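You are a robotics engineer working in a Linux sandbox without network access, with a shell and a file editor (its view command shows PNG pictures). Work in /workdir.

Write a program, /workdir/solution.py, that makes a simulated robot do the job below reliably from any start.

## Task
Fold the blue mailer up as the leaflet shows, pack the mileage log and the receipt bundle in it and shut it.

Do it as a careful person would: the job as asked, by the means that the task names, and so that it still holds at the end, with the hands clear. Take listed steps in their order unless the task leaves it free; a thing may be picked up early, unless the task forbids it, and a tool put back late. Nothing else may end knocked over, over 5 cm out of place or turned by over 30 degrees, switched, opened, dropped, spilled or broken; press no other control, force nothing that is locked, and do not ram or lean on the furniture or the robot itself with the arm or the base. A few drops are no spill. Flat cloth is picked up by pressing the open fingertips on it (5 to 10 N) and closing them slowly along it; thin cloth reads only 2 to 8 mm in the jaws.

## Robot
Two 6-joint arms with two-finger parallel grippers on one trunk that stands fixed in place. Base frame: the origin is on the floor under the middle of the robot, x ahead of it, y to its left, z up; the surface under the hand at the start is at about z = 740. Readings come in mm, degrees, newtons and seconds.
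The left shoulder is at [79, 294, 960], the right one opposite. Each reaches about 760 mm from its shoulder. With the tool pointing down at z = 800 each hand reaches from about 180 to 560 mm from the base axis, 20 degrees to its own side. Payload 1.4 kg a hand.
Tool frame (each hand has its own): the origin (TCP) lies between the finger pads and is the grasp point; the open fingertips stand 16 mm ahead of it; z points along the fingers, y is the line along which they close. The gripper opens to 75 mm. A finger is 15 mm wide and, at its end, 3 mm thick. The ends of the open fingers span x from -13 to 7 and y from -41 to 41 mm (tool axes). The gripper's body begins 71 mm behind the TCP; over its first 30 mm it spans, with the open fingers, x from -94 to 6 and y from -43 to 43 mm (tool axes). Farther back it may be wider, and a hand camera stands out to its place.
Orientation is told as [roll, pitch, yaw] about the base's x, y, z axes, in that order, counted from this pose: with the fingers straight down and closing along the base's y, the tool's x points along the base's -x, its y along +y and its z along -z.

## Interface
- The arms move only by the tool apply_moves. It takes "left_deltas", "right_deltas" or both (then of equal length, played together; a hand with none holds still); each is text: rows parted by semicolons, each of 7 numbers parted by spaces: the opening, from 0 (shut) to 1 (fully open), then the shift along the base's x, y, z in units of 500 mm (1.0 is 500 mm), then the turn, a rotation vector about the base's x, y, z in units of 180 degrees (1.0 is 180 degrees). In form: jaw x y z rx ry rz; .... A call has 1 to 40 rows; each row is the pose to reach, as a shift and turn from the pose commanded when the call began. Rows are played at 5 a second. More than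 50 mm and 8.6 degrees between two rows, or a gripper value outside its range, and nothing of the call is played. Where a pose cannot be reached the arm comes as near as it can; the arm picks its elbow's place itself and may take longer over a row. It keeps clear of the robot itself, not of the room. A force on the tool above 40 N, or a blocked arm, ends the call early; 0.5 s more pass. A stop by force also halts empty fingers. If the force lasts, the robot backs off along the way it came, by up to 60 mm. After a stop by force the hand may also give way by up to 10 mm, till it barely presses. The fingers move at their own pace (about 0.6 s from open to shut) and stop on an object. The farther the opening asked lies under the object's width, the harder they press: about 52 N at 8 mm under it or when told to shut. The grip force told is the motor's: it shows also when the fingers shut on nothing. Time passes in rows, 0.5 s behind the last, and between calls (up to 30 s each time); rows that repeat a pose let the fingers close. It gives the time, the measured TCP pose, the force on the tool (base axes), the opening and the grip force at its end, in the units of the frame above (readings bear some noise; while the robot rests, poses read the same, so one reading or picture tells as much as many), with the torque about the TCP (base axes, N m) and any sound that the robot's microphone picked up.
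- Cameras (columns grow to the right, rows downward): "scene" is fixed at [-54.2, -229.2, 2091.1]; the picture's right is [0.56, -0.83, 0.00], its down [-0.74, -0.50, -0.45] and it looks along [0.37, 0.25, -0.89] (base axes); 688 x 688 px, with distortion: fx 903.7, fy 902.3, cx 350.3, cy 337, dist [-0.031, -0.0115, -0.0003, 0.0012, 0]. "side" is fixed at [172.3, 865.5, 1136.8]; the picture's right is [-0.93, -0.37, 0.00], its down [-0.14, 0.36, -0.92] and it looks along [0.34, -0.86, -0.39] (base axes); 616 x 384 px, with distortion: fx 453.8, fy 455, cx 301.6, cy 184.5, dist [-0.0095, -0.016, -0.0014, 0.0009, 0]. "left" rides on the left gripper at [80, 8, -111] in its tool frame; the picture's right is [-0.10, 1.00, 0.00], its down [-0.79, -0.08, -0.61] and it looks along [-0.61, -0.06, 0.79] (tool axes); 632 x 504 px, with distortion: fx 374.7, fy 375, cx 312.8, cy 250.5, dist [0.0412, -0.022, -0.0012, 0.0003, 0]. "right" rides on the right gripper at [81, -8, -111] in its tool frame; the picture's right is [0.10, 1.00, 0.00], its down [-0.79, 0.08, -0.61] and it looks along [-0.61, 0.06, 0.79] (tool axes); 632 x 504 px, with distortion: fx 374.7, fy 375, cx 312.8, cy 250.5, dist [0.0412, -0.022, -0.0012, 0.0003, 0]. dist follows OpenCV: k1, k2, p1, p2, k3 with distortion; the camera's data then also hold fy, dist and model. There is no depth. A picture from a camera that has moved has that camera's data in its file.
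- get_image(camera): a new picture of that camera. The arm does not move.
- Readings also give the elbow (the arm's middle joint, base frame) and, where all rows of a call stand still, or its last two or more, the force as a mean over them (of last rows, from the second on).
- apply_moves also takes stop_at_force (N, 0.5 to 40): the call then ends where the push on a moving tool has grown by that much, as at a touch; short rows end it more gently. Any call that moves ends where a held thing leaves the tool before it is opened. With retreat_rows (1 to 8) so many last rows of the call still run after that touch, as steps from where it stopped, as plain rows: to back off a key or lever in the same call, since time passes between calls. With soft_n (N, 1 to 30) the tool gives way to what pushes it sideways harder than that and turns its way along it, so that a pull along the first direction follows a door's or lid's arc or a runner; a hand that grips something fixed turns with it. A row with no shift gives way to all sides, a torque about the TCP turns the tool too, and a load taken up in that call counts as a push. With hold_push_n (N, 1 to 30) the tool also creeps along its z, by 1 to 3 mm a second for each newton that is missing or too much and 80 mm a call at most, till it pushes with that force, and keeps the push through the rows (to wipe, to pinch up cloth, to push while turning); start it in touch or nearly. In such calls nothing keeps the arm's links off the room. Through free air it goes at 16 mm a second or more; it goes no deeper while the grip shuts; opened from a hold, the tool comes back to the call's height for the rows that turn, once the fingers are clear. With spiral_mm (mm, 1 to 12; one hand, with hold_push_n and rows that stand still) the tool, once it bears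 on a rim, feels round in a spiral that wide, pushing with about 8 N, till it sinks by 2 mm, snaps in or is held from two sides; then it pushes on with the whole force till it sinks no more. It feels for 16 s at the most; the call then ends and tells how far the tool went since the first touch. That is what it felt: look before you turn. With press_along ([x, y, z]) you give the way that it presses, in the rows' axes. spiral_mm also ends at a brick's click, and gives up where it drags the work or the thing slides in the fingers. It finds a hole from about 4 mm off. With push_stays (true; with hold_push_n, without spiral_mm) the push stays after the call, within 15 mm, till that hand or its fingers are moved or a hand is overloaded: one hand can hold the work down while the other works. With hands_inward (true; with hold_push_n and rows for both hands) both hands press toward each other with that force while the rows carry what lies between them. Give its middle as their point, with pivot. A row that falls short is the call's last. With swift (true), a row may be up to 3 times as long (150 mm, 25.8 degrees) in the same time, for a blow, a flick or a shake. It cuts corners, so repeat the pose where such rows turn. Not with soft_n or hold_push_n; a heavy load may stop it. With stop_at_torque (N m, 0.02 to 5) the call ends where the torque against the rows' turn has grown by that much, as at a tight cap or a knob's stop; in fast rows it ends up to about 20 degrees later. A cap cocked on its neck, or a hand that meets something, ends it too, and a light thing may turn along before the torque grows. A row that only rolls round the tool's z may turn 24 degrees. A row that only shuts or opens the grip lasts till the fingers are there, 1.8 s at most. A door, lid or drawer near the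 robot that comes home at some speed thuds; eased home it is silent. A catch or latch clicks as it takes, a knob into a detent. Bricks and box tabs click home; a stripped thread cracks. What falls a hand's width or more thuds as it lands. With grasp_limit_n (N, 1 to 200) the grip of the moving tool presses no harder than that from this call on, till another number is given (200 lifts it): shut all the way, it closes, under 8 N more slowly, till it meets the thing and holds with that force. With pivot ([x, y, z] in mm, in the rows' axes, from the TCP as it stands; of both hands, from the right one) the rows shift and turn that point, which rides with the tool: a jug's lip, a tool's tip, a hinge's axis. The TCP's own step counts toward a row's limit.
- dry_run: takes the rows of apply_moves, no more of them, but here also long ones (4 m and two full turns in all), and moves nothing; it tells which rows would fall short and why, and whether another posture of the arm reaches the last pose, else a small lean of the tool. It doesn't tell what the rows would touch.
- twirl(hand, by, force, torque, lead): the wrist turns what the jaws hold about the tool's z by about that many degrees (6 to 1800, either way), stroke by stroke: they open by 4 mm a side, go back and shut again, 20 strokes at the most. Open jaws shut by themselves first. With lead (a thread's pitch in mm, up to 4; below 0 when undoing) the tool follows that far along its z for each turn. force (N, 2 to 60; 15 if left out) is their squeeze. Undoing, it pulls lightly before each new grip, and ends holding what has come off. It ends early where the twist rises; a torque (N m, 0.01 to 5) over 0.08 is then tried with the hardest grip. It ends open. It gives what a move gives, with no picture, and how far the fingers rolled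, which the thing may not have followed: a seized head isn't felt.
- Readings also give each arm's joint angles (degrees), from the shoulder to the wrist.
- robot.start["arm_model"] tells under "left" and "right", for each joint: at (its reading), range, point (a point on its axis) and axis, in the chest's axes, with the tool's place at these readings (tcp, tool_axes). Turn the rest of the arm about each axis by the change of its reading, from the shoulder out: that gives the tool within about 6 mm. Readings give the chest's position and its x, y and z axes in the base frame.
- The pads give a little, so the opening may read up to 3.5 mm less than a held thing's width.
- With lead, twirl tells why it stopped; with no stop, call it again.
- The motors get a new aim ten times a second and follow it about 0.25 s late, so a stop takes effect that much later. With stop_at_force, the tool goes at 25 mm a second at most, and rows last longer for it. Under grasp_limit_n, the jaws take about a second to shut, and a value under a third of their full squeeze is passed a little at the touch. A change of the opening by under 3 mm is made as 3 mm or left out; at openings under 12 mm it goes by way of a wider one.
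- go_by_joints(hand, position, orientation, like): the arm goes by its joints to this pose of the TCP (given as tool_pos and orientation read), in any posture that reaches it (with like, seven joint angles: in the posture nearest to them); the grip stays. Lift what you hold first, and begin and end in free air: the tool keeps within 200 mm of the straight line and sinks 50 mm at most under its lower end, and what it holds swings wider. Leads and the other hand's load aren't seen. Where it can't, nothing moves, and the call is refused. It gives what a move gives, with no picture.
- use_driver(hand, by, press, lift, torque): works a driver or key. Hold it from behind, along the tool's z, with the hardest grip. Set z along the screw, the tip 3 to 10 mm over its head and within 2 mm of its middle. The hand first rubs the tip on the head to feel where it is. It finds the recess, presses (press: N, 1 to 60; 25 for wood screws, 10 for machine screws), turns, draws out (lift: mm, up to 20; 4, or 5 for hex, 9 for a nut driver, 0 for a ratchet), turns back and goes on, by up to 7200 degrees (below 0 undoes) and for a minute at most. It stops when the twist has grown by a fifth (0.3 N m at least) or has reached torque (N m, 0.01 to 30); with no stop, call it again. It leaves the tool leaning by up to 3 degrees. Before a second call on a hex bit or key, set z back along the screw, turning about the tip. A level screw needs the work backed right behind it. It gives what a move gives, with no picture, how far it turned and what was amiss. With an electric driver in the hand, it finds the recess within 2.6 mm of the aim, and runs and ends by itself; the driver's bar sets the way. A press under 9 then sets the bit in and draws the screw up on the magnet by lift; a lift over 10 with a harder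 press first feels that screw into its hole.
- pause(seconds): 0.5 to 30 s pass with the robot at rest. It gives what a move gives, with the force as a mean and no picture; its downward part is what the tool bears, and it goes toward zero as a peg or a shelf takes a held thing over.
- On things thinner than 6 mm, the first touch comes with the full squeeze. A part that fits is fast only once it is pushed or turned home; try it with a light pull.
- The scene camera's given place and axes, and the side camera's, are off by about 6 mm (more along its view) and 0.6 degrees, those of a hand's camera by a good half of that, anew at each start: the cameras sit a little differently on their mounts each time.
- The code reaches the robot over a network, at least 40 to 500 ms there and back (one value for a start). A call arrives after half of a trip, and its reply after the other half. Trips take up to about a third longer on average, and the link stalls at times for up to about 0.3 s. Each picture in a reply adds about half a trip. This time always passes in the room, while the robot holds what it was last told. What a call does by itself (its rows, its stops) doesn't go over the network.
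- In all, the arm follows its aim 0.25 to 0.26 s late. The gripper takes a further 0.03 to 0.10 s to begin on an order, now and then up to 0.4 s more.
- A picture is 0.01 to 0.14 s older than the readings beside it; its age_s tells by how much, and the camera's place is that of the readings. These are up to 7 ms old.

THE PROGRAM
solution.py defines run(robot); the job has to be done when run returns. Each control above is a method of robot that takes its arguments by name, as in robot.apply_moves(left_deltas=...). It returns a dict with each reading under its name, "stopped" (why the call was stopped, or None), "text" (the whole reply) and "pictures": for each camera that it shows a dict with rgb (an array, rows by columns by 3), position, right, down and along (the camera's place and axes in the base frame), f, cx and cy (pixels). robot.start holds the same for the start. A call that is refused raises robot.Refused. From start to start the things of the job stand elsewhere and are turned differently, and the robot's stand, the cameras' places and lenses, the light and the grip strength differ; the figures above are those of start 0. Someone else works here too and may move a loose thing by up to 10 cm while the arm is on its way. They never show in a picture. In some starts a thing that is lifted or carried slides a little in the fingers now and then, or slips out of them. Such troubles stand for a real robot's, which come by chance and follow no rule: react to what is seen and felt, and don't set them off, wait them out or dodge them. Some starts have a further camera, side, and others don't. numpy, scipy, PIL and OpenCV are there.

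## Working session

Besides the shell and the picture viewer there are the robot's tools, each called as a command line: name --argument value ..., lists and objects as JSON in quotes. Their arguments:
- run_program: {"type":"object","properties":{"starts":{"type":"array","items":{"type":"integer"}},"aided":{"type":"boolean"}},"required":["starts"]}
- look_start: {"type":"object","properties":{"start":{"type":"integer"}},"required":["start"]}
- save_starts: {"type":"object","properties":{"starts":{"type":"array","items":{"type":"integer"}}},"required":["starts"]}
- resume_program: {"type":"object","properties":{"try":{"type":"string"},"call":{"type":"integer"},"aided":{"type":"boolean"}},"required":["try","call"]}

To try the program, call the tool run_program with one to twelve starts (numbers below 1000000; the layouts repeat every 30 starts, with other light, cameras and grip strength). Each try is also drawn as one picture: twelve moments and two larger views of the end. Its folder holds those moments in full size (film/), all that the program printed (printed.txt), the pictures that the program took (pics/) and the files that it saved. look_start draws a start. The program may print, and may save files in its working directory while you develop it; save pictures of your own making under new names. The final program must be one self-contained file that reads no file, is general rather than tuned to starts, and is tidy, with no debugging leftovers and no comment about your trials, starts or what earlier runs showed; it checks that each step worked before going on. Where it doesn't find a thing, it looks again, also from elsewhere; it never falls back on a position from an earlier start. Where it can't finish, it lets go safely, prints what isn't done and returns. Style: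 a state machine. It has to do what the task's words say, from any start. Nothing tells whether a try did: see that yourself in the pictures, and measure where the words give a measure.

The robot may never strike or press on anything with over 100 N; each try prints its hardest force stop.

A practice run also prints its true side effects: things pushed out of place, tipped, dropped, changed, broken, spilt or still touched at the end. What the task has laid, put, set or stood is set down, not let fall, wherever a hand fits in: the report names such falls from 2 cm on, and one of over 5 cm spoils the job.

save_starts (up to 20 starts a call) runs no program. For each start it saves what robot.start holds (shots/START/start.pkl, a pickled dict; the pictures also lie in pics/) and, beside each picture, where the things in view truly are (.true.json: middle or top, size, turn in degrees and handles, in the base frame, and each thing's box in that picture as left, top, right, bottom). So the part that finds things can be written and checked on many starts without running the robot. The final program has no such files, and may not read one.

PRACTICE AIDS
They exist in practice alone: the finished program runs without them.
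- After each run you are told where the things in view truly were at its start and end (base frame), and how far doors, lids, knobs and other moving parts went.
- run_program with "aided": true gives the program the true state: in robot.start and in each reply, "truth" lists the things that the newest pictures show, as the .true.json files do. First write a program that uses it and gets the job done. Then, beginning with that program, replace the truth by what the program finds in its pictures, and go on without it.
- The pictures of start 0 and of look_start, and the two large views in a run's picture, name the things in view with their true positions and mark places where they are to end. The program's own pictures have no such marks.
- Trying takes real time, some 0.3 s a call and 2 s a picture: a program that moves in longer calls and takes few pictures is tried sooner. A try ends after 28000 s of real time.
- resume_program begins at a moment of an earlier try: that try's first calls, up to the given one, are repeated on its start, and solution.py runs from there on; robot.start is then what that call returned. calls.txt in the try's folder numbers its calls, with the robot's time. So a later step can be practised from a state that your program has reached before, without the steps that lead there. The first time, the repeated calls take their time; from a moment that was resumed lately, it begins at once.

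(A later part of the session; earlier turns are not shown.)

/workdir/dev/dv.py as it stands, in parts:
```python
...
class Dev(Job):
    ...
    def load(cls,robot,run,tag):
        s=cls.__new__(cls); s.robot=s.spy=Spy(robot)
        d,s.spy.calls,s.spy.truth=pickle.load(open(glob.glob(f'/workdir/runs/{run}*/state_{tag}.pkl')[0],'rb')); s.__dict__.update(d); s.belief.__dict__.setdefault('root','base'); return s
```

```bash
cd /workdir; cat src/c_vision.py; cat dev/dv.py dev/exp.py dev/fake.py dev/clear.py dev/opt.py dev/p2.py dev/sheet.py; cat solution.py lg
```

```text
# ---------------------------------------------------------------- pictures

class Picture:
    def __init__(self, name, data):
        self.name, self.rgb = name, np.asarray(data['rgb'])
        self.pose = frame(squared_up(np.array([data['right'], data['down'], data['along']], float).T), data['position'])
        self.focal = np.array([data['f'], data.get('fy', data['f'])], float)
        self.centre = np.array([data['cx'], data['cy']], float)
        self.dist = np.array(data.get('dist', [0] * 5), float)
        r, g, b = np.moveaxis(self.rgb.astype(np.float32), 2, 0)
        light = 2 * b + g + r
        self.blue = cv2.GaussianBlur((2 * b - g - r - 0.04 * light) / (cv2.GaussianBlur(light, (0, 0), 3) + 40),
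                                     (0, 0), 0.7)
        self.hidden = np.zeros(self.blue.shape, np.uint8)
        self.joints = self.mount = self.width = None

    def project(self, points):
        """Pixels of points given in the camera's own axes."""
        z = np.maximum(points[..., 2], 1e-3)
        x, y = points[..., 0] / z, points[..., 1] / z
        k1, k2, p1, p2, k3 = self.dist
        r2 = np.minimum(x * x + y * y, 2.0)
        g = 1 + r2 * (k1 + r2 * (k2 + r2 * k3))
        return self.centre + self.focal * np.stack([x * g + 2 * p1 * x * y + p2 * (r2 + 2 * x * x),
                                                    y * g + 2 * p2 * x * y + p1 * (r2 + 2 * y * y)], -1)

    def shows(self, pixels, margin=4):
        h, w = self.blue.shape
        inside = np.all((pixels > margin) & (pixels < [w - 1 - margin, h - 1 - margin]), -1)
        index = np.clip(pixels, 0, [w - 1, h - 1]).astype(int)
        return inside & (self.hidden[index[..., 1], index[..., 0]] == 0)

    def hide(self, hulls, grow=15):
        """Marks what lies behind convex bodies, given in the camera's axes."""
        mask = np.zeros_like(self.hidden)
        for hull in hulls:
            if hull[:, 2].min() > 5:
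                cv2.fillConvexPoly(mask, cv2.convexHull(np.clip(self.project(hull), -3e3, 3e3).astype(np.int32)), 1)
        self.hidden |= cv2.dilate(mask, np.ones((grow, grow), np.uint8))


def sample(image, pixels):
    pixels = pixels.astype(np.float32)
    return cv2.remap(image, pixels[..., 0], pixels[..., 1], cv2.INTER_LINEAR, borderMode=cv2.BORDER_REPLICATE)


def edge_response(image, pixels, normals, radius):
    """How much the image falls off across each edge at offsets from -radius to radius, and its value beyond."""
    offsets = np.arange(-radius - 2, radius + 3.0)
    line = pixels[:, None] + normals[:, None] * offsets[:, None]
    along = (normals[:, ::-1] * [-2, 2])[:, None]
    profile = (sample(image, line - along) + sample(image, line) + sample(image, line + along)) / 3
    beyond = (profile[:, 3:-1] + profile[:, 4:]) / 2
    return (profile[:, :-4] + profile[:, 1:-3]) / 2 - beyond, np.minimum(profile[:, 3:-1], profile[:, 4:])


def find_edges(image, pixels, normals, radii):
    """Offset of the best step from blue to not blue along each normal, and whether there is one."""
    radius = int(radii.max()) + 1
    step, beyond = edge_response(image, pixels, normals, radius)
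    far = np.arange(-radius, radius + 1) / radii[:, None]
    score = np.where((np.abs(far) <= 1) & (beyond < 0.16), np.minimum(step, 0.3) * (1 - 0.5 * far ** 2), 0)
    score[:, 1:-1] *= (step[:, 1:-1] >= step[:, :-2]) & (step[:, 1:-1] >= step[:, 2:])
    best, rows = score[:, 1:-1].argmax(1) + 1, np.arange(len(pixels))
    a, b, c = step[rows, best - 1], step[rows, best], step[rows, best + 1]
    return best - radius + np.clip(0.5 * (a - c) / np.minimum(a - 2 * b + c, -1e-6), -1, 1), score[rows, best] > 0.05


def hand_hulls(width):
    """The fingers, their carriage, the motor and the camera as convex bodies in the tool's frame."""
    finger = [(6, 0, 16), (6, 2, 16), (-5, 0, 16), (-5, 2, 16), (6, 0, -58), (6, 24, -58), (-70, 0, -45), (-70, 18, -45),
              (-94, 0, -60), (-94, 24, -60)]

    def block(xs, ys, zs):
        return np.array([(x, y, z) for x in xs for y in ys for z in zs], float)

    half = max(43, width / 2 + 24)
    return [(np.array(finger, float) + [0, width / 2, 0]) * [1, s, 1] for s in (1, -1)] + [
        block((6, -94), (-half, half), (-58, -82)), block((-12, -76), (-32, 32), (-82, -200)),
        block((-12, 96), (-18, 18), (-98, -130))]


def find_fingertips(picture, camera):
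    """Pairs of a fingertip (tool's frame) and its pixel, found by the finger's outline."""
    light = cv2.GaussianBlur(np.log(picture.rgb[..., 1:].astype(np.float32).sum(2) + 40), (0, 0), 0.8)
    found, back = [], inv(camera)
    shifts = np.stack(np.meshgrid(np.arange(-18, 18.1, 0.5), np.arange(-18, 18.1, 0.5)), -1).reshape(-1, 2)
    for s in (1, -1):
        corners = np.array([(5.5, 6.8, -7), (5.5, 1.7, 16), (5.5, 0, 16), (-4.5, 0, 16), (-19, 0, 1)])
        corners = (corners + [0, picture.width / 2, 0]) * [1, s, 1]
        outline = picture.project(put(back, corners))
        score = 0
        for a, b, n in zip(outline, outline[1:], (8, 3, 4, 4)):
            normal = unit((b - a)[::-1] * [-s, s])
            at = shifts[:, None] + a + (b - a) * ((np.arange(n) + 0.5) / n)[:, None]
            score = score + np.clip(sample(light, at + 1.2 * normal) - sample(light, at - 1.2 * normal), -0.1, 0.6).sum(1)
        if score.max() > 3.5:
            found.append((corners[2], outline[2] + shifts[score.argmax()]))
    return found


def find_blank(picture, camera, xs, ys, yaws):
    """Best place (x, y, yaw) of the flat blank's outline on the blue in a picture, and how well it fits."""
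    step, pad = 4.0, 64
    grid = np.stack(np.meshgrid(np.arange(xs[0] - pad * step, xs[1] + pad * step + 1, step),
                                np.arange(ys[0] - pad * step, ys[1] + pad * step + 1, step), indexing='ij'), -1)
    seen = put(inv(camera), np.dstack([grid, np.full(grid.shape[:2], TABLE + CARD)]))
    pixels = picture.project(seen)
    r, g, b = np.moveaxis(sample(cv2.GaussianBlur(picture.rgb, (0, 0), 1), pixels).astype(np.float32), 2, 0)
    known = picture.shows(pixels) & (seen[..., 2] > 20)
    blue = known & (sample(picture.blue, pixels) > 0.14) & (b > 50)
    green = known & ~blue & (g > r + 0.08 * g) & (g > 0.93 * b) & (g > 30)
    local = np.stack(np.meshgrid(*[np.arange(-pad, pad + 1) * step] * 2, indexing='ij'), -1)
    best = (-np.inf, None)
    for yaw in yaws:
        inside = (panel_at(local @ rot(EZ * yaw)[:2, :2]) != 255).astype(np.uint8)
        rim = cv2.dilate(inside, np.ones((9, 9), np.uint8)) - inside
        score = cv2.matchTemplate(blue.astype(np.float32) - green, inside.astype(np.float32) - rim, cv2.TM_CCORR)
        i, j = np.unravel_index(score.argmax(), score.shape)
        if score[i, j] / inside.sum() > best[0]:
            best = (score[i, j] / inside.sum(), flat(xs[0] + i * step, ys[0] + j * step, yaw))
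    return best[1], best[0]


# ---------------------------------------------------------------- what the robot believes

Edges = namedtuple('Edges', 'panel world pixels normals gradient')


class Belief:
    """A Kalman filter over the arms' and cameras' errors, the mailer's place and its fold angles."""

    OFFSETS = {'left': slice(0, 6), 'right': slice(15, 21)}
    FOOT = {'left': slice(6, 9), 'right': slice(21, 24)}
    MOUNT = {'left': slice(9, 15), 'right': slice(24, 30), 'scene': slice(30, 36)}
    PLACE, FOLDS = slice(36, 42), slice(42, 42 + len(CREASES))

    def __init__(self, arms):
        self.arms = arms
        per_arm = [2.2] * 6 + [3] * 3 + [3, 3, 8] + [0.3] * 3
        spread = np.array(per_arm * 2 + [6, 6, 18, 0.5, 0.5, 0.5] + [1] * 6 + [0.1] * len(CREASES))
        self.x, self.cov = np.zeros(len(spread)), np.diag(spread ** 2.0)
        self.anchor, self.root, self.last_joints = np.eye(4), 'base', {}

    def root_pose(self):
        change = self.x[self.PLACE]
        return frame(rot(change[3:]) @ self.anchor[:3, :3], self.anchor[:3, 3] + change[:3])

    def mailer(self):
        return self.root_pose() @ inv(unfolded(self.angles())[self.root])

    def put_root(self, pose, spread=None):
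        self.anchor, self.x[self.PLACE] = pose, 0
        if spread is not None:
            self.cov[self.PLACE], self.cov[:, self.PLACE] = 0, 0
            self.loosen(self.PLACE, spread)

    def hang_from(self, name):
        """From now on the other panels' places follow from this one's."""
        self.put_root(self.mailer() @ unfolded(self.angles())[name])
        self.root = name

    def lay_mailer(self, shift, turn, pose=None):
        """The mailer lies on the table, about where it was believed to be."""
        pose, self.root = self.mailer() if pose is None else pose, 'base'
        self.put_root(flat(*pose[:2, 3], heading(pose[:3, 0])), [shift, shift, 0.05, 0.05, 0.05, turn])

    def angles(self):
        return dict(zip(CREASES, self.x[self.FOLDS]))

    def angle(self, name):
        return self.x[self.FOLDS][CREASES.index(name)]

    def spread(self, name):
        return math.sqrt(np.diag(self.cov)[self.FOLDS][CREASES.index(name)])

    def expect(self, name, angle, spread):
        i = self.FOLDS.start + CREASES.index(name)
        self.x[i], self.cov[i], self.cov[:, i] = angle, 0, 0
        self.cov[i, i] = spread ** 2

    def loosen(self, part, spread):
        self.cov[part, part] += np.diag(np.square(spread))

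    def tool(self, hand, joints):
        return frame(p=self.x[self.FOOT[hand]]) @ self.arms[hand].forward(joints + self.x[self.OFFSETS[hand]])

    def joints_for(self, hand, pose, near):
        offsets = self.x[self.OFFSETS[hand]]
        q, error = self.arms[hand].solve(frame(p=-self.x[self.FOOT[hand]]) @ pose, near + offsets)
        return q - offsets, error

    def mount_error(self, name):
        error = self.x[self.MOUNT[name]]
        return frame(rot(error[3:]), error[:3])

    def camera(self, picture):
        if picture.name in HANDS:
            return self.tool(picture.name, picture.joints) @ picture.mount @ self.mount_error(picture.name)
        return picture.pose @ self.mount_error(picture.name)

    def update(self, J, residual, noise):
        gain = self.cov @ J.T @ inv(J @ self.cov @ J.T + np.eye(len(J)) * noise ** 2)
        self.x = self.x + gain @ residual
        self.cov = self.cov - gain @ J @ self.cov

    def see_fingertips(self, picture):
        part = self.MOUNT[picture.name]
        for tip, pixel in find_fingertips(picture, picture.mount @ self.mount_error(picture.name)):
            def shown(error):
                return picture.project(put(inv(picture.mount @ frame(rot(error[3:]), error[:3])), tip))
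            J, error = np.zeros((2, len(self.x))), self.x[part]
            J[:, part] = np.array([(shown(error + 0.01 * e) - shown(error)) / 0.01 for e in np.eye(6)]).T
            miss = pixel - shown(error)
            if miss @ inv(J @ self.cov @ J.T + np.eye(2)) @ miss < 16:
                self.update(J, miss, 1.0)

    def edges(self, picture, camera, mailer, angles):
        """The cut edges that should show as the end of a blue face."""
        poses = {name: mailer @ pose for name, pose in unfolded(angles).items()}
        stack, eye = np.array([poses[name] for name in NAMES])[EDGE_PANEL], camera[:3, 3]
        middle = np.einsum('nij,nj->ni', stack[:, :3, :3], EDGE_PLACE) + stack[:, :3, 3]
        out = np.einsum('nij,nj->ni', stack[:, :3, :3], EDGE_OUT)
        sight = unit(eye - middle)
        facing = np.sum(stack[:, :3, 2] * sight, 1)
        face = stack[:, :3, 2] * np.sign(facing)[:, None]
        world, back = middle + face * CARD / 2, inv(camera)
        local = put(back, world)
        pixels = picture.project(local)
        motion = np.stack([picture.project(local + 0.1 * back[:3, k]) - pixels for k in range(3)], -1) / 0.1
        along = np.einsum('nij,nj->ni', motion, np.cross(face, out))
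        normals = unit(along[:, ::-1] * [-1, 1] + 1e-9)
        gradient = np.einsum('ni,nij->nj', normals, motion)
        sign = np.sign(np.sum(gradient * out, 1))[:, None]
        normals, gradient = normals * sign, gradient * sign
        cut_shows = -CARD * np.sum(gradient * face, 1) > 2
        clear = first_hit(poses, eye, middle - 1.5 * out)[1] == EDGE_PANEL
        share, _ = first_hit(poses, eye, world + 4 * unit(gradient))
        ok = clear & (np.isinf(share) | cut_shows & (share > 1.02)) & (np.abs(facing) > 0.15)
        ok &= (local[:, 2] > 30) & picture.shows(pixels)
        return Edges(EDGE_PANEL[ok], world[ok], pixels[ok], normals[ok], gradient[ok]), poses

    def edge_jacobian(self, picture, camera, edges, poses):
        """How far each edge moves along its normal, in pixels, with each part of the state."""
        J = np.zeros((len(edges.panel), len(self.x)))

        def turning(points, axes):
            return np.radians(np.einsum('nk,njk->nj', edges.gradient, np.cross(axes, edges.world[:, None] - points)))

        J[:, self.MOUNT[picture.name]] = -np.c_[edges.gradient @ camera[:3, :3], turning(camera[:3, 3], camera[:3, :3].T)]
        if picture.name in HANDS:
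            _, points, axes = self.arms[picture.name].chain(picture.joints + self.x[self.OFFSETS[picture.name]])
            J[:, self.OFFSETS[picture.name]] = -turning(points, axes)
            J[:, self.FOOT[picture.name]] = -edges.gradient
        J[:, self.PLACE] = np.c_[edges.gradient, turning(poses[self.root][:3, 3], np.eye(3))]
        hinges = np.array([put(poses[name], PANELS[name].hinge) for name in CREASES])
        axes = np.array([poses[name][:3, :3] @ np.cross(PANELS[name].out, EZ) for name in CREASES])
        J[:, self.FOLDS] = turning(hinges, axes) * (CARRIED[edges.panel] - CARRIED[NAMES.index(self.root)])
        return J

    def see_mailer(self, picture, reach=30, prior=None):
        """Fits the mailer's edges to a picture. Returns per panel how many edge points were due and were met."""
        if picture.name in HANDS:
            moved = np.abs(picture.joints - self.last_joints.get(picture.name, picture.joints))
            self.loosen(self.OFFSETS[picture.name], 0.04 + 0.15 * np.tanh(moved / 15))
            self.last_joints[picture.name] = picture.joints
        prior, weight, cov = (self.x if prior is None else prior), inv(self.cov), self.cov
        for limit in reach * np.array([1, 0.8, 0.6, 0.45, 0.3, 0.2, 0.15, 0.1, 0.1]):
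            camera = self.camera(picture)
            edges, poses = self.edges(picture, camera, self.mailer(), self.angles())
            if len(edges.panel) < 10:
                self.x = prior
                return np.zeros(len(NAMES)), np.zeros(len(NAMES))
            J = self.edge_jacobian(picture, camera, edges, poses)
            radii = np.clip(2.5 * np.sqrt(np.sum(J @ self.cov * J, 1)), 4, max(limit, 4))
            offsets, found = find_edges(picture.blue, edges.pixels, edges.normals, radii)
            found &= picture.shows(edges.pixels + offsets[:, None] * edges.normals)
            step, scale = np.zeros(len(prior)), np.maximum(1, radii / 5)
            for _ in range(4):
< truncated lines 281-319 >
...t=s.belief.root,**more),open(f'snap_{s.n:03d}_{cam}.pkl','wb'))
    def picture(s,camera,tag=''):
        pic=super().picture(camera)
        s.dump(dict(rgb=pic.rgb,position=pic.pose[:3,3],right=pic.pose[:3,0],down=pic.pose[:3,1],along=pic.pose[:3,2],f=pic.focal[0],fy=pic.focal[1],cx=pic.centre[0],cy=pic.centre[1],dist=pic.dist),camera,tag,hidden=np.packbits(pic.hidden),joints=pic.joints,mount=pic.mount,width=pic.width,own=True); return pic
    def look(s,camera,*a,**k):
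        d,m=super().look(camera,*a,**k); B=s.belief.mailer()
        print(f"  look {s.n} {camera} {m.sum():.0f}/{d.sum():.0f} at {put(B,[0,0,1.5])} {heading(B[:3,0]):.0f} tilt {np.degrees(np.arccos(min(1,B[2,2]))):.0f}",' '.join(f'{short(n)}={a:.0f}' for n,a in s.belief.angles().items() if abs(a)>2),'| TRUE',s.spy.angles()); return d,m
    def snap(s,tag,*cams):
        for c in cams or('side',): s.dump(s.spy.get_image(camera=c)['pictures'][c],c,tag)
        print(f"[{tag}] t={s.reading['t']:.0f}",s.spy.angles())
    def peek(s,cam='side'): s.spy.get_image(camera=cam)
    def say(s,tag,*hands,at=TIP):
        o=''; B=s.belief.mailer()
        for h in hands: o+=f" | {h[0].upper()} tip {put(inv(B)@s.tool(h),at)} F {B[:3,:3].T@np.array(s.reading.get(h+'_mean force',s.reading[h+'_ft_force']))} w {s.width(h)}"
        print(f' {tag}',s.spy.angles(),o)
    def trust(s):
        for n in CREASES:
            if n in s.spy.truth: s.belief.expect(n,s.spy.truth[n]['now'],1)
    def save(s,tag):
        d={k:v for k,v in s.__dict__.items() if k not in('robot','spy')}; d['reading']={k:v for k,v in s.reading.items() if k!='pictures'}
        pickle.dump((d,s.spy.calls,s.spy.truth),open(f'state_{tag}.pkl','wb')); print('CP',tag,'call',s.spy.calls,'t',s.reading['t'])
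    @classmethod
    def load(cls,robot,run,tag):
        s=cls.__new__(cls); s.robot=s.spy=Spy(robot)
        d,s.spy.calls,s.spy.truth=pickle.load(open(glob.glob(f'/workdir/runs/{run}*/state_{tag}.pkl')[0],'rb')); s.__dict__.update(d); s.belief.__dict__.setdefault('root','base'); return s
from dv import *
def run(robot):
    g=Dev.load(robot,'039','aloft'); b=g.belief
    g.carry(HANDOVER); g.pinch_base(); g.say('','right'); g.save('pinched')
    def st(tag): print(tag,g.reading['t'],g.reading['left_width'],g.reading['left_gripper_force']); return FAKE or g.reading['left_gripper_force']>5
    g.move(left=[g.goal['left']._replace(width=0)],hold=3); ok=st('shut')
    for i in range(3):
        if not ok: g.reading=g.robot.pause(seconds=1.5); ok=st('pause')
    if not ok: g.move(left=[g.goal['left']._replace(width=0)],hold=5,grip=20); ok=st('limit')
    if not ok: g.move(left=[g.goal['left']._replace(width=30)],hold=2,grip=200); st('wide'); g.move(left=[g.goal['left']._replace(width=0)],hold=5); ok=st('shut')
    g.move(left=[drawn_back(g.goal['left'],50)],step=10); st('up'); g.say('','left','right'); b.loosen(b.PLACE,[3,3,3,2,2,2]); g.look('left'); g.say('','right')
    g.park('left'); g.carry(aloft(150),aloft(0),step=20,turn=6)
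    g.go('left',g.under_back_wall(0,25)[0]); b.loosen(b.PLACE,[3,3,3,1,1,1]); g.look('left'); g.snap('under'); g.save('under')
    fix=np.zeros(3)
    for A in([0,10,20,30],[40,50,60],[70,80,90],[100,110,120],[130,140],[150],[150],[150]):
        g.turn_back_wall(A,fix=fix); g.snap(A[-1]); b.expect('back wall',A[-1],1); g.say('','left','right')
        want=put(inv(aloft(A[-1]))@g.under_back_wall(A[-1])[0].pose,TIP); fix=fix+.8*(want-g.tip_on_mailer('left'))*(not FAKE); print('   fix',fix)
    g.turn_back_wall([130,110,90,70,60],5); g.snap('end'); g.trust(); g.save('back')
"""kinematic dry run of exp.run: python3 fake.py [start]"""
import dv,os,sys,core,numpy as np,pickle,time
from core import *
import clear
N=int(sys.argv[1]) if len(sys.argv)>1 else 27
class Fake:
    class Refused(Exception): pass
    start=pickle.load(open(f'/workdir/shots/{N}/start.pkl','rb'))
import json
TR={t['name']:t for f in __import__('glob').glob(f'/workdir/shots/{N}/pics/*.true.json') for t in json.load(open(f))['things']}
def play(s,rows,grip):
    for h,part in rows.items():
        prev=s.told[h]
        for pose,w,q in part:
            d=apart(prev,pose); prev=pose
            if d[0]>49 or d[1]>8.5: print('BIG ROW',d)
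            if clear.margin(h,q)<2: print('LIMIT',h,q.round())
            if hand_gap(pose,w,TRUNK)<20: print('TRUNK',h,pose[:3,3])
        s.told[h],s.told_width[h],s.told_joints[h]=part[-1]
    if s.holder: s.belief.put_root(s.tool(s.holder)@s.held)
    s.reading['t']+=len(part)*.2+.8
def rep(s,tag,*a,**k):
    B=inv(s.belief.mailer()); o=f'{tag} t={s.reading["t"]:.0f}'
    for h in HANDS:
        w=s.goal[h]
        if norm((B@w.pose)[:3,3])<260: o+=f"  {h[0].upper()} {put(B@w.pose,TIP)} q{s.told_joints[h].round().astype(int)}"+clear.show('',B@w.pose,w.width,s.belief.angles(),5)
    print(o,'gap %.0f'%clear.handgap(s.told['left'],s.told_width['left'],s.told['right'],s.told_width['right']))
D=dv.Dev; D.play=play; D.snap=D.say=rep; D.peek=D.save=D.trust=lambda *a,**k:None; D.picture=lambda *a,**k:None
D.look=lambda *a,**k:(np.ones(len(NAMES))*20,np.ones(len(NAMES))*20)
D.tool=lambda s,h:s.goal[h].pose if hasattr(s,'goal') else s.read_pose(h); D.joints=lambda s,h:s.told_joints[h] if hasattr(s,'told_joints') else Rig.joints(s,h)
D.width=lambda s,h:max(2.,s.told_width[h]) if hasattr(s,'told_width') else 75
D.tip_on_mailer=lambda s,h:put(inv(s.belief.mailer())@s.tool(h),TIP)-[0,0,3*(abs(put(inv(s.belief.mailer())@s.tool(h),TIP)[1])>74)]
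Belief.see_mailer=lambda *a,**k:(np.ones(len(NAMES)),np.ones(len(NAMES))); Belief.see_fingertips=lambda *a:None; Belief.camera=lambda *a:None
m=TR['blue mailer']; core.find_blank=lambda *a:(flat(*m['centre'][:2],m['yaw']+90),1)
dv.FAKE=True
import exp; exp.FAKE=True; t=time.time(); exp.run(Fake()); print('cpu',round(time.time()-t,1))
from core import *
from scipy.spatial import ConvexHull
import pickle,functools
np.set_printoptions(precision=1,suppress=True,linewidth=200)
def short(n): return ''.join(w[0] for w in n.split())
def card_samples(step=5):
    g=np.stack(np.meshgrid(np.arange(-102,242,step),np.arange(-200,201,step)),-1).reshape(-1,2).astype(float)
    k=panel_at(g); P=np.c_[g[k!=255],np.full((k!=255).sum(),1.5)]
    return np.r_[k[k!=255],EDGE_PANEL],np.vstack([P,EDGE_PLACE])
CK,CP=card_samples()
def card(angles):
    po=unfolded(angles); S=np.array([po[n] for n in NAMES])[CK]
    return np.einsum('nij,nj->ni',S[:,:3,:3],CP)+S[:,:3,3]
@functools.cache
def planes(w): return [np.unique(ConvexHull(h).equations.round(4),axis=0) for h in hand_hulls(w)]
def gaps(pose,w,angles):
    P=put(inv(pose),card(angles)); D=np.array([(P@e[:,:3].T+e[:,3]).max(1) for e in planes(round(w))])-1.5
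    out={n:(D[:,CK==k].min(),'ffbmc'[D[:,CK==k].min(1).argmin()]) for k,n in enumerate(NAMES)}

    return out
def show(tag,pose,w,angles,lim=12):
    g=gaps(pose,w,angles); return f"{tag}: "+' '.join(f"{short(n)}={d:.0f}{c}" for n,(d,c) in g.items() if d<lim)
S=pickle.load(open('/workdir/shots/27/start.pkl','rb')); chest=np.array(S['chest position']).round()
ARMS={h:Arm(S['arm_model'][h],chest) for h in HANDS}
def ik(h,pose,q=None):
    a=ARMS[h]
    if q is None: q=a.solve(aim([300,SIDE[h]*200,900],-EZ,x=-EX),a.at)[0]
    q,e=a.solve(pose,q); return q,e
def box(x,y,yaw): return frame(rot(EZ*yaw),[x,y,TABLE])
def draw(items,angles,size=330):
    """items: list of (pose,w)"""
    tiles=[]
    for R in (np.array([[0,-1,0],[-1,0,0]]),np.array([[1,0,0],[0,0,-1]]),np.array([[0,-1,0],[0,0,-1]])):
        im=np.full((size,size,3),255,np.uint8); k=size/460; o=np.array([size/2,size*.6 if R[1,0] else size*.85])
        f=lambda P:(P@R.T*k+o).astype(np.int32)
        po=unfolded(angles)
        for n in NAMES: cv2.polylines(im,[f(put(po[n],np.c_[PANELS[n].outline,0*PANELS[n].outline[:,0]+1.5]))],True,(200,80,0),1,cv2.LINE_AA)
        for (pose,w),c in zip(items,((0,0,200),(0,130,0),(0,0,0))):
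            for h in hand_hulls(w): cv2.polylines(im,[cv2.convexHull(f(put(pose,h)))],True,c,1,cv2.LINE_AA)
        tiles.append(im)
    return np.hstack(tiles)
def lean(tilt,az,cam):
    """tool leaning by tilt toward azimuth az (0 = +X, 90 = +Y), camera toward azimuth cam"""
    return rot(tilt*np.array([-sin(az),cos(az),0]))@aim([0,0,0],-EZ,x=[cos(cam),sin(cam),0])[:3,:3]
def at(p,R,a=TIP): return frame(R,np.array(p,float)-R@a)

def hull_points(w,step=12):
    out=[]
    for h in hand_hulls(w):
        c=ConvexHull(h)
        for t in c.simplices:
            for i,j in((0,1),(1,2),(2,0)):
                a,b=h[t[i]],h[t[j]]; n=max(1,int(norm(b-a)/step)); out+=[a+(b-a)*k/n for k in range(n+1)]
    return np.unique(np.round(out),axis=0)
hull_points=functools.cache(hull_points)
def handgap(A,wa,B,wb):
    g=1e9
    for (P,w),(Q,v) in(((A,wa),(B,wb)),((B,wb),(A,wa))):
        X=put(inv(Q)@P,hull_points(round(w))); g=min(g,min((X@e[:,:3].T+e[:,3]).max(1).min() for e in planes(round(v))))
    return g
def beamgap(P):
    d=np.c_[P[:,0]-160,np.abs(P[:,2]-820)-30]; return np.where((d>0).all(1),norm(d,axis=1),d.max(1)).min()
def margin(h,q): l=ARMS[h].limits; return np.minimum(q-l[:,0],l[:,1]-q).min()
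def ikbest(h,pose):
    a=ARMS[h]; best=None
    for cam in(180,100,260):
        q0=a.solve(aim([300,SIDE[h]*200,900],-EZ,x=[cos(cam),sin(cam),0]),a.at)[0]; q,e=a.solve(pose,q0)
        if best is None or e<best[1]-.01: best=(q,e)
        if e<.1: break
    return best
def report(tag,B,angles,lim=15,**hands):
    """hands: name=(pose in the box frame, width)"""
    o=f'{tag}'
    for h,(P,w) in hands.items():
        q,e=ikbest(h,B@P); bg=beamgap(put(B@P,hull_points(round(w))))
        o+=f" |{h[0].upper()} q{q.round().astype(int)}"+(f' ERR{e:.0f}' if e>.5 else '')+(f' beam{bg:.0f}' if bg<30 else '')+show('',P,w,angles,lim).replace('T=','t=')
    if len(hands)==2: o+=f" |gap {handgap(*hands['left'],*hands['right']):.0f}"
    C=put(B,card(angles)); print(o+f" |card x{C[:,0].min():.0f}..{C[:,0].max():.0f} z{C[:,2].min():.0f}")
import numpy as np,time
def cma(f,x0,sig,n=60,lam=20,seed=0,tmax=250):
    rng=np.random.default_rng(seed); x=np.array(x0,float); sig=np.array(sig,float); C=np.eye(len(x)); s=1; best=(f(x),x.copy()); mu=lam//3; w=np.log(mu+.5)-np.log(np.arange(1,mu+1)); w/=w.sum(); t=time.time()
    for it in range(n):
        Z=rng.multivariate_normal(np.zeros(len(x)),C,lam); X=x+s*Z*sig; F=np.array([f(v) for v in X]); o=np.argsort(F)[:mu]
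        if F[o[0]]<best[0]: best=(F[o[0]],X[o[0]].copy())
        x=w@X[o]; C=.85*C+.15*(Z[o].T*w)@Z[o]
        if time.time()-t>tmax: break
    return best
from clear import *
from opt import cma
def vise(Y,l): return aim([-60,Y,1.5],[cos(l),sin(l),0],x=[sin(l),-cos(l),0])
Rp=vise(-40,25); Rd=aim([-28,0,1.5],EX,x=-EY)
def B(g): return frame(rot(EZ*g[3])@rot(EY*g[4])@rot(EX*g[5]),g[:3])
if 1:
  for g in((350,65,1000,82,0,45),(360,60,1000,60,5,40),(370,40,1000,55,5,50)):
    for cam in(1,-1):
      report(f'{g} {cam}',B(g),{'back wall':80},lim=9,left=(aim([0,130,1.5],-EY,x=cam*EX),3),right=(Rd,3))
    report('',B(g),{'back wall':80},lim=9,left=(aim([0,130,1.5],-EY,x=-EX),3),right=(Rp,15))
def L(a,beta,gamma,cam):
    d,n=fold_axes('back wall',a); back=(d*sin(beta)+EY*cos(beta))*cos(gamma)-n*sin(gamma)
    return aim([-WALL_X,-10,1.5]+68*d-2*n,-back,x=[-cos(cam),0,sin(cam)])
A=(0,30,60,90,120); 
def C(a):
    an={'back wall':min(80,190-a),'front wall':a}; return put(inv(unfolded(an)['front wall']),card_points(an))
CARDS={a:C(a) for a in A}; soft=np.array([n!='base' for n in NAMES])[FACE_PANEL]
Q={}
def keys(x,a):
    s=a/120; return [*x[:3],*(x[3:6]+s*(x[6:9]-x[3:6]))],x[9:12]+s*(x[12:15]-x[9:12])
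def f(x,show=0):
    m=[]
    for a in A:
        g,l=keys(x,a); Bx=B(g); Lp=L(a,*l); cmd={}; ch={}
        for h,P in(('left',Lp),('right',Rp)):
            q,e=ARMS[h].solve(Bx@P,Q[h,a]) if (h,a) in Q else ikbest(h,Bx@P)
            if e<.1 and margin(h,q)>10: Q[h,a]=q
            d,n=fold_axes('back wall',a); F=Bx[:3,:3]@n*crease_moment('back wall',a)/68*1.2*SIDE[h]; q=q+ARMS[h].give(q,F,put(inv(P)@Lp,TIP)); cmd[h]=ARMS[h].forward(q); ch[h]=ARMS[h].chain(q)[1]
            m.append(margin(h,q)-e); m.append(hand_gap(Bx@P,0,TRUNK)-15)
            if show: print(a,h,q.round(),end=' ')
        m.append(2.2*hand_gap(Lp,0,CARDS[a][soft])); m.append(8*hand_gap(Lp,0,CARDS[a][~soft])+28); Cw=put(Bx,CARDS[a])
        m.append((Cw[:,2].min()-780)); m.append((510+.7*(Cw[:,2]-740)-Cw[:,0]).min()); m.append(beamgap(Cw))
        m.append(hand_gap(cmd['left'],0,put(cmd['right'],hand_points(3)))*.6); m.append(1110-g[2]); m.append(l[1]-15); m.append(75-abs(x[11]-x[14])/2)
        for h in HANDS: m.append(cdist(np.linspace(ch[h][2],ch[h][3],6),Cw).min()-40)
        if show: print(np.round(m[-11:]))
    return 3*np.log(np.exp(-np.clip(m,-200,200)/3).sum())
v,x=cma(f,[350,65,1060,60,0,85,60,0,30,-20,62,-26,-30,50,-70],[15,20,15,8,5,10,8,5,10,6,3,15,6,3,15],n=200,tmax=120); print(v,x.round()); f(x,1)
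import sys,glob,pickle,cv2,numpy as np,os
def sheet(run,cams=None,sel=None,cols=3,w=632,out='/workdir/pics/v.png',crop=True):
    sys.path.insert(0,'/workdir/dev'); from lib import camT,proj,ap,inv
    ims=[]
    for f in sorted(glob.glob(run+'/snap_*.pkl')):
        n=int(os.path.basename(f).split('_')[1]); 
        if sel and not(sel[0]<=n<=sel[1]): continue
        p=pickle.load(open(f,'rb'))
        if cams and p['cam'] not in cams: continue
        im=np.ascontiguousarray(p['rgb'][...,::-1]); h=int(w*.8)
        if p['cam'] in('left','right'): im=cv2.resize(im[::-1,::-1],(w,h),interpolation=cv2.INTER_AREA)
        else:
            c=np.array(p['truth']['blue mailer']['centre'])+[0,0,40] if 'blue mailer' in p['truth'] else np.array([320,130,780.])
            Pc=ap(inv(camT(p)),c); u=proj(p,Pc); half=230*p['f']/Pc[2]; k=w/2/half
            im=cv2.warpAffine(im,np.array([[k,0,w/2-k*u[0]],[0,k,h/2-k*u[1]]]),(w,h),flags=cv2.INTER_CUBIC)
        im=np.ascontiguousarray(im)
        im=(255*(im/255.)**.8).astype(np.uint8)
        cv2.putText(im,f"{n} {p['cam']} {p['tag']}",(4,18),0,.55,(0,0,0),3);cv2.putText(im,f"{n} {p['cam']} {p['tag']}",(4,18),0,.55,(0,255,255),1)
        ims.append(im)
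    while len(ims)%cols: ims.append(ims[0]*0)
    cv2.imwrite(out,np.vstack([np.hstack(ims[i:i+cols]) for i in range(0,len(ims),cols)]))
if __name__=='__main__':
    import argparse; a=argparse.ArgumentParser(); a.add_argument('-r',default=None); a.add_argument('-c',default=''); a.add_argument('-s',type=int,nargs=2); a.add_argument('-n',type=int,default=3); a.add_argument('-w',type=int,default=500)
    a=a.parse_args(); run=sorted(glob.glob('/workdir/runs/'+(a.r or '')+'*'))[-1]; print(run)
    sheet(run,a.c.split(',') if a.c else None,a.s,a.n,a.w)
import sys; sys.path.insert(0,'/workdir/dev')
import exp
def run(robot):
    import io, contextlib, traceback
    with open('log.txt','w') as f, contextlib.redirect_stdout(f):
        try: exp.run(robot)
        except Exception: print(traceback.format_exc()[-700:])
#!/bin/bash
d=$(ls -d /workdir/runs/* | tail -1); echo $d; cat $d/log.txt
```

View /workdir/start0/pics/000_scene.png

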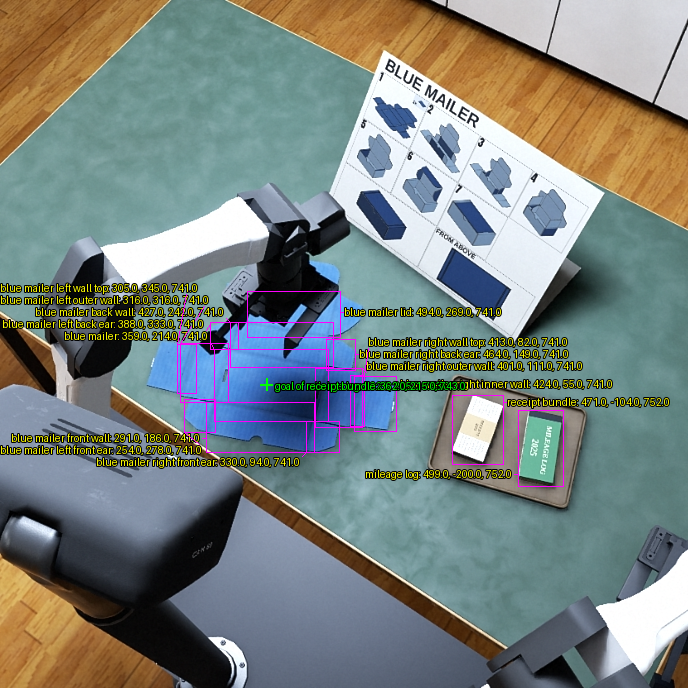

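View /workdir/start0/pics/000_side.png

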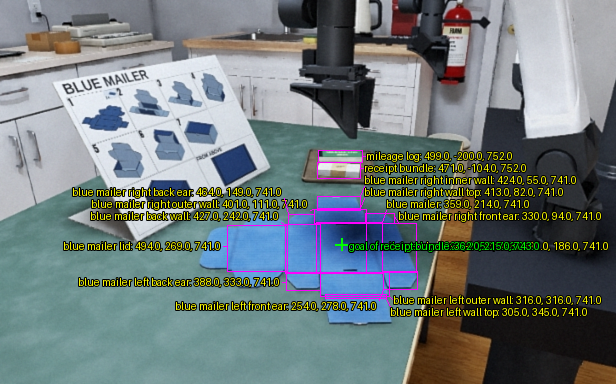

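```bash
cd /workdir; tail -15 src/c_vision.py; head -28 dev/dv.py; cat dev/mk.py; cat runs/040_start27/log.txt | head -70
```

```text
            J = self.edge_jacobian(picture, camera, edges, poses)
            radii = np.clip(2.5 * np.sqrt(np.sum(J @ self.cov * J, 1)), 4, max(limit, 4))
            offsets, found = find_edges(picture.blue, edges.pixels, edges.normals, radii)
            found &= picture.shows(edges.pixels + offsets[:, None] * edges.normals)
            step, scale = np.zeros(len(prior)), np.maximum(1, radii / 5)
            for _ in range(4):
                w = found / (1 + ((offsets - J @ step) / scale) ** 2) / (1.5 * scale) ** 2
                cov = inv(weight + J.T @ (J * w[:, None]))
                step = cov @ (J.T @ (w * offsets) + weight @ (prior - self.x))
            self.x = self.x + step
        self.cov = (cov + cov.T) / 2
        self.put_root(self.root_pose())
        met = found & (np.abs(offsets - J @ step) < 2)
        return np.bincount(edges.panel, minlength=len(NAMES)), np.bincount(edges.panel[met], minlength=len(NAMES))

from core import *
import pickle,os,time,glob
np.set_printoptions(precision=1,suppress=True,linewidth=200)
FAKE=False
def short(n): return ''.join(w[0] for w in n.split())
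class Spy:
    """logs truth and odd texts"""
    def __init__(s,robot): s.calls=0; s.robot=robot; s.Refused=robot.Refused; s.start=robot.start; s.truth={}; s.fresh=[]; s.take(robot.start,True)
    def take(s,r,quiet=False):
        if r.get('truth'):
            s.fresh=[t['name'].replace('blue mailer ','') for t in r['truth']]; s.truth.update(zip(s.fresh,r['truth']))
        if 'left_tool_pos' in r:
            s.r=r; extra=[l[:150] for l in r['text'].split('\n') if l and not l.startswith(('t:','left_','right_','chest','left joints','right joints'))]
            if extra and not quiet: print('   >>',r['t'],extra)
        return r
    def __getattr__(s,n):
        f=getattr(s.robot,n)
        def call(**k):
            s.calls+=1; return s.take(f(**k))
        return call
    def angles(s):
        m=s.truth.get('blue mailer')
        if not m: return ''
        return f"box {m['centre']} {m['yaw']+90:.0f} tilt {m['tilt']} "+' '.join(f"{short(n)}={s.truth[n]['now']:.0f}" for n in CREASES if n in s.fresh and abs(s.truth[n]['now'])>.9)
class Dev(Job):
    def __init__(s,robot):
        s.n=0; s.spy=Spy(robot); super().__init__(s.spy)
    def dump(s,data,cam,tag,**more):
import glob
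src=''.join(open(f).read() for f in sorted(glob.glob('/workdir/src/[a-z]_*.py')))
open('/workdir/dev/core.py','w').write(src)
  look 10 left 79/84 at [343.1 118.2 948.4] 55 tilt 10  | TRUE box [350.0, 118.0, 948.0] 55 tilt 10 
  box [350.0, 118.0, 949.0] 55 tilt 11   | R tip [-27.4   1.2   1.2] F [-2.  -0.   0.2] w 2.2
CP pinched call 31 t 82.2
shut 83.6 0.0 0.0
pause 85.7 0.0 0.1
pause 87.8 0.0 0.0
pause 89.8 0.0 0.0
limit 91.7 0.0 0.1
wide 97.7 0.0 0.1
shut 104.3 0.0 0.0
up 105.9 0.0 0.0
  box [355.0, 125.0, 984.0] 55 tilt 5   | L tip [ 2.5 76.7  1.3] F [-3.5  1.3 -7.2] w 0.0 | R tip [-27.4   1.2   1.2] F [1.9 0.4 1.7] w 2.2
  look 11 left 83/83 at [348.7 126.9 984.5] 55 tilt 6  | TRUE box [355.0, 125.0, 984.0] 55 tilt 5 
  box [355.0, 125.0, 984.0] 55 tilt 5   | R tip [-29.8   0.6  -0.5] F [1.8 0.4 1.7] w 2.2
  look 12 left 36/101 at [ 353.5   62.4 1060.7] 80 tilt 83  | TRUE box [353.0, 56.0, 1057.0] 20 tilt 85 
[under] t=122 box [353.0, 56.0, 1057.0] 20 tilt 85 
CP under call 45 t 121.5
[30] t=124 box [363.0, 55.0, 1058.0] 63 tilt 73 bw=12
  box [363.0, 55.0, 1058.0] 63 tilt 73 bw=12  | L tip [97.5 44.5 16.8] F [-0.6  2.  -1. ] w 0.0 | R tip [-28.6   0.9  -2.5] F [-0.6 -0.5  2.6] w 2.2
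   fix [-3.3  0.4  7.6]
[60] t=126 box [368.0, 53.0, 1062.0] 71 tilt 58 bw=45
  box [368.0, 53.0, 1062.0] 71 tilt 58 bw=45  | L tip [80.7 42.3 44. ] F [ 3.1 -2.2 -5.5] w 0.0 | R tip [-28.6   0.9  -2.5] F [-4.2 -0.7  3.1] w 2.2
   fix [-8.1  2.6  9.5]
[90] t=128 box [357.0, 59.0, 1060.0] 76 tilt 43 bw=101
  box [357.0, 59.0, 1060.0] 76 tilt 43 bw=101  | L tip [38.7 46.6 68.3] F [ 3.  -0.6 -0.7] w 0.0 | R tip [-28.6   0.9  -2.5] F [-3.7  0.2 -3.1] w 2.2
   fix [-0.3  1.3 -1.5]
[120] t=130 box [354.0, 64.0, 1059.0] 78 tilt 29 bw=134
  box [354.0, 64.0, 1059.0] 78 tilt 29 bw=134  | L tip [10.7 48.8 51.2] F [1.3 0.3 0.2] w 0.0 | R tip [-28.6   0.9  -2.5] F [-2.  -0.8 -5.5] w 2.2
   fix [ 8.6 -1.7 -3.7]
[140] t=132 box [355.0, 64.0, 1055.0] 79 tilt 19 bw=138 lbe=-5
  box [355.0, 64.0, 1055.0] 79 tilt 19 bw=138 lbe=-5  | L tip [ 6.5 40.9 47.7] F [ 1.4 -0.8  6.5] w 0.0 | R tip [-28.6   0.9  -2.5] F [-2.8  1.1 -4.6] w 2.2
   fix [  9.2   1.5 -12.2]
[150] t=134 box [354.0, 63.0, 1049.0] 79 tilt 15 bw=142 lbe=-14
  box [354.0, 63.0, 1049.0] 79 tilt 15 bw=142 lbe=-14  | L tip [ 3.1 41.8 44. ] F [ 2.5 -1.5  9.8] w 0.0 | R tip [-28.6   0.9  -2.5] F [-3.8  2.6 -6.2] w 2.2
   fix [  7.9   4.1 -23.6]
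[150] t=134 box [354.0, 63.0, 1048.0] 79 tilt 16 bw=143 lbe=-18
  box [354.0, 63.0, 1048.0] 79 tilt 16 bw=143 lbe=-18  | L tip [ 1.8 42.6 42.4] F [ 3.9 -0.2  9.6] w 0.0 | R tip [-28.6   0.9  -2.5] F [-2.5  0.2 -6.5] w 2.2
   fix [  7.8   6.  -33.8]
[150] t=135 box [354.0, 63.0, 1044.0] 79 tilt 16 bw=145 lbe=-22
  box [354.0, 63.0, 1044.0] 79 tilt 16 bw=145 lbe=-22  | L tip [ 0.5 43.6 40.6] F [ 3.5 -0.9  9.9] w 0.0 | R tip [-28.6   0.9  -2.5] F [-2.2  1.3 -8.4] w 2.2
   fix [  8.7   7.1 -42.5]
[end] t=140 box [355.0, 60.0, 1057.0] 72 tilt 58 bw=81 lbe=-8 rbe=-8
CP back call 63 t 140.0
```

```bash
cd /workdir; ls runs | tr '\n' ' '; python3 dev/sheet.py -c side -n 4 -w 400; python3 - <<'E'
import json,glob
f=glob.glob('/workdir/shots/27/pics/*scene*.true.json')[0]
d=json.load(open(f))
for t in d['things']: print({k:v for k,v in t.items() if k not in ('box',)})
E
```

```text
003_start0 004_start0 005_start22 006_start22 007_start22 008_start22 009_start22 010_start22 011_start22 012_start22 013_start22 014_start22 015_start22 016_start22 017_start27 018_start27 019_start27 020_start27 021_start27 022_start27 023_start27 024_start27 025_start27 026_start27 027_start12 027_start27 028_start27 029_start12 029_start27 030_start27 031_start27 032_start27 033_start27 034_start25 035_start25 036_start27 037_start27 038_start27 039_start27 040_start27 /workdir/runs/040_start27
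{'name': 'blue mailer', 'centre': [377.0, 93.0, 741.0], 'size': [166.0, 93.0, 3.0], 'yaw': -98.0, 'tilt': 0, 'foot_top_z': [740.0, 743.0]}
{'name': 'mileage log', 'centre': [536.0, -284.0, 752.0], 'size': [112.0, 52.0, 16.0], 'yaw': -127.0, 'tilt': 0, 'foot_top_z': [744.0, 760.0]}
{'name': 'blue mailer inside', 'top': [381.0, 93.0, 743.0], 'size': [122.0, 66.0], 'yaw': -98.0}
{'name': 'receipt bundle', 'centre': [461.0, -219.0, 752.0], 'size': [100.0, 50.0, 16.0], 'yaw': -136.0, 'tilt': 0, 'foot_top_z': [744.0, 760.0]}
{'name': 'blue mailer front wall', 'centre': [304.0, 103.0, 741.0], 'moves': 'turns', 'axis': [0.13, 0.99, 0.0], 'pivot': [331.0, 99.0, 741.0], 'now': 0.0, 'shut_open': [90.0, 0.0]}
{'name': 'blue mailer right front ear', 'centre': [292.0, 4.0, 741.0], 'handles': [[294.0, -11.0, 741.0]], 'moves': 'turns', 'axis': [-0.99, 0.13, 0.0], 'pivot': [293.0, 24.0, 741.0], 'now': -0.0, 'shut_open': [90.0, 0.0]}
{'name': 'blue mailer right outer wall', 'centre': [362.0, -17.0, 741.0], 'moves': 'turns', 'axis': [-0.99, 0.13, 0.0], 'pivot': [366.0, 11.0, 741.0], 'now': -0.0, 'shut_open': [90.0, 0.0]}
{'name': 'blue mailer left front ear', 'centre': [319.0, 202.0, 741.0], 'handles': [[324.0, 216.0, 741.0]], 'moves': 'turns', 'axis': [0.99, -0.13, 0.0], 'pivot': [314.0, 182.0, 741.0], 'now': -0.0, 'shut_open': [90.0, 0.0]}
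{'name': 'blue mailer back wall', 'centre': [451.0, 83.0, 741.0], 'moves': 'turns', 'axis': [-0.13, -0.99, 0.0], 'pivot': [423.0, 87.0, 741.0], 'now': -0.0, 'shut_open': [90.0, 0.0]}
{'name': 'blue mailer left outer wall', 'centre': [392.0, 203.0, 741.0], 'moves': 'turns', 'axis': [0.99, -0.13, 0.0], 'pivot': [388.0, 176.0, 741.0], 'now': -0.0, 'shut_open': [90.0, 0.0]}
{'name': 'blue mailer right wall top', 'centre': [358.0, -47.0, 741.0], 'moves': 'turns', 'axis': [-0.99, 0.13, 0.0], 'pivot': [359.0, -44.0, 741.0], 'now': -0.0, 'shut_open': [90.0, 0.0]}
{'name': 'blue mailer right back ear', 'centre': [436.0, -15.0, 741.0], 'handles': [[430.0, -29.0, 741.0]], 'moves': 'turns', 'axis': [-0.99, 0.13, 0.0], 'pivot': [441.0, 4.0, 741.0], 'now': 0.0, 'shut_open': [90.0, 0.0]}
{'name': 'blue mailer left wall top', 'centre': [396.0, 234.0, 741.0], 'moves': 'turns', 'axis': [0.99, -0.13, 0.0], 'pivot': [396.0, 230.0, 741.0], 'now': -0.0, 'shut_open': [90.0, 0.0]}
{'name': 'blue mailer right inner wall', 'centre': [354.0, -77.0, 741.0], 'handles': [[352.0, -96.0, 741.0]], 'moves': 'turns', 'axis': [-0.99, 0.13, 0.0], 'pivot': [358.0, -51.0, 741.0], 'now': -0.0, 'shut_open': [90.0, 0.0]}
{'name': 'blue mailer left back ear', 'centre': [462.0, 183.0, 741.0], 'handles': [[461.0, 197.0, 741.0]], 'moves': 'turns', 'axis': [0.99, -0.13, 0.0], 'pivot': [462.0, 162.0, 741.0], 'now': 0.0, 'shut_open': [90.0, 0.0]}
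{'name': 'blue mailer left inner wall', 'centre': [400.0, 264.0, 741.0], 'handles': [[403.0, 283.0, 741.0]], 'moves': 'turns', 'axis': [0.99, -0.13, 0.0], 'pivot': [397.0, 237.0, 741.0], 'now': -0.0, 'shut_open': [90.0, 0.0]}
```

View /workdir/pics/v.png

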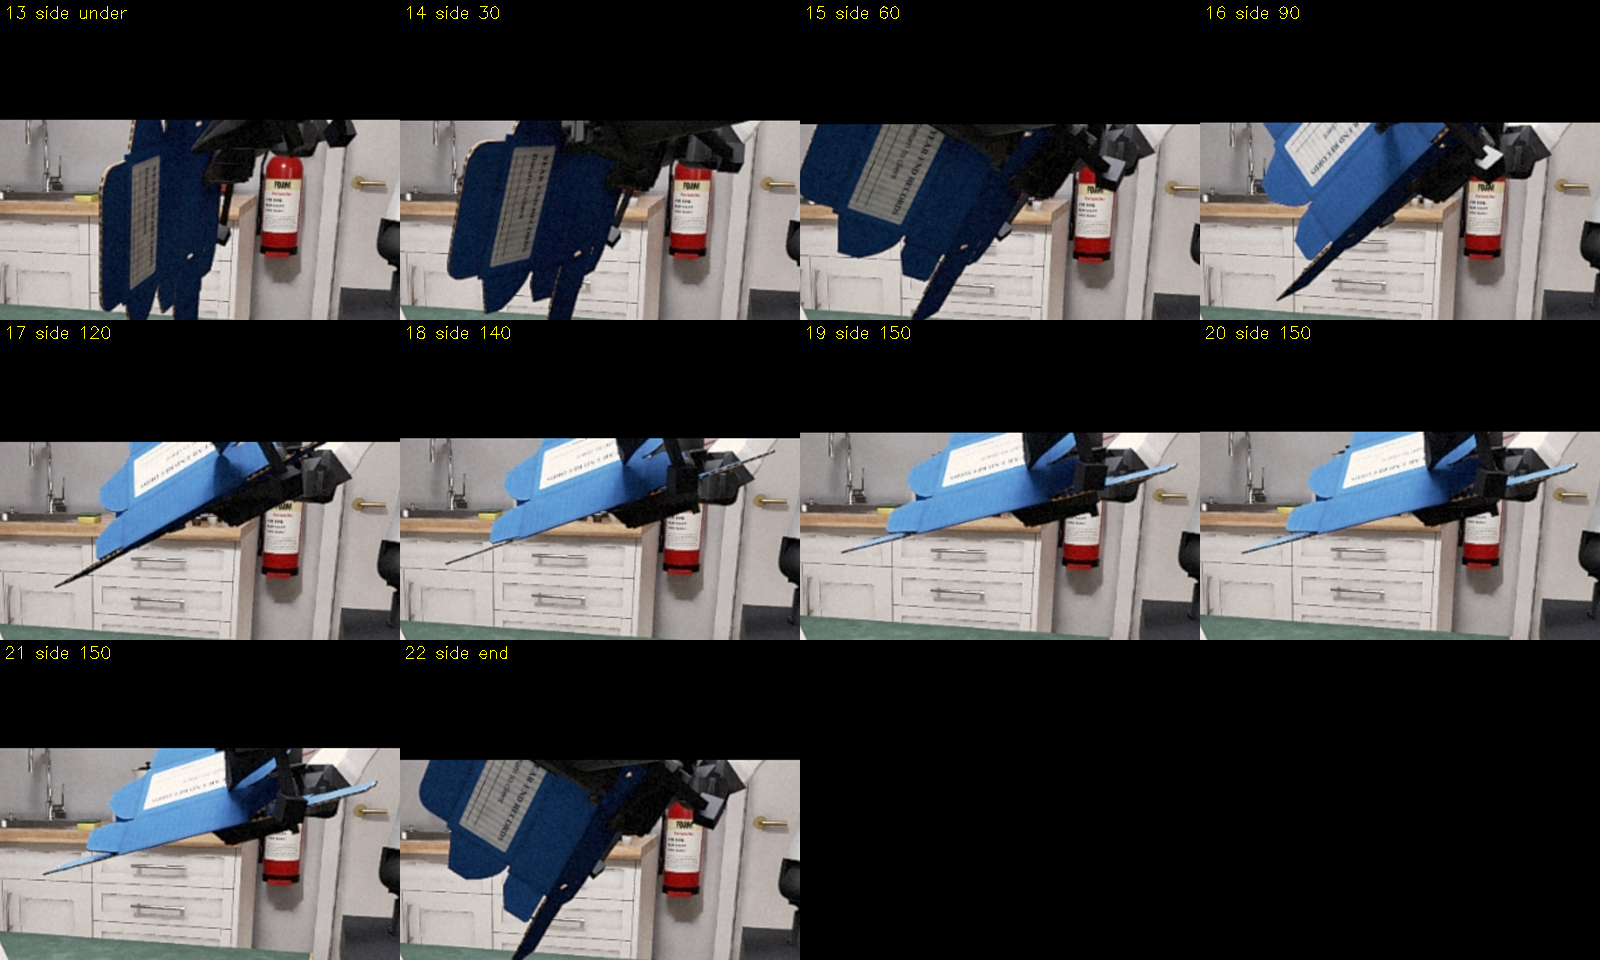

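```bash
cd /workdir; ls pics | head -50; ls runs/040_start27 | head -50
```

```text
avg.png
leaf.png
sheet0.png
sheet12.png
sheet18.png
sheet24.png
sheet6.png
v.png
calls.txt
film
film.png
log.txt
pics
printed.txt
snap_010_left.pkl
snap_011_left.pkl
snap_012_left.pkl
snap_013_side.pkl
snap_014_side.pkl
snap_015_side.pkl
snap_016_side.pkl
snap_017_side.pkl
snap_018_side.pkl
snap_019_side.pkl
snap_020_side.pkl
snap_021_side.pkl
snap_022_side.pkl
solution.py
state_back.pkl
state_pinched.pkl
state_under.pkl
```

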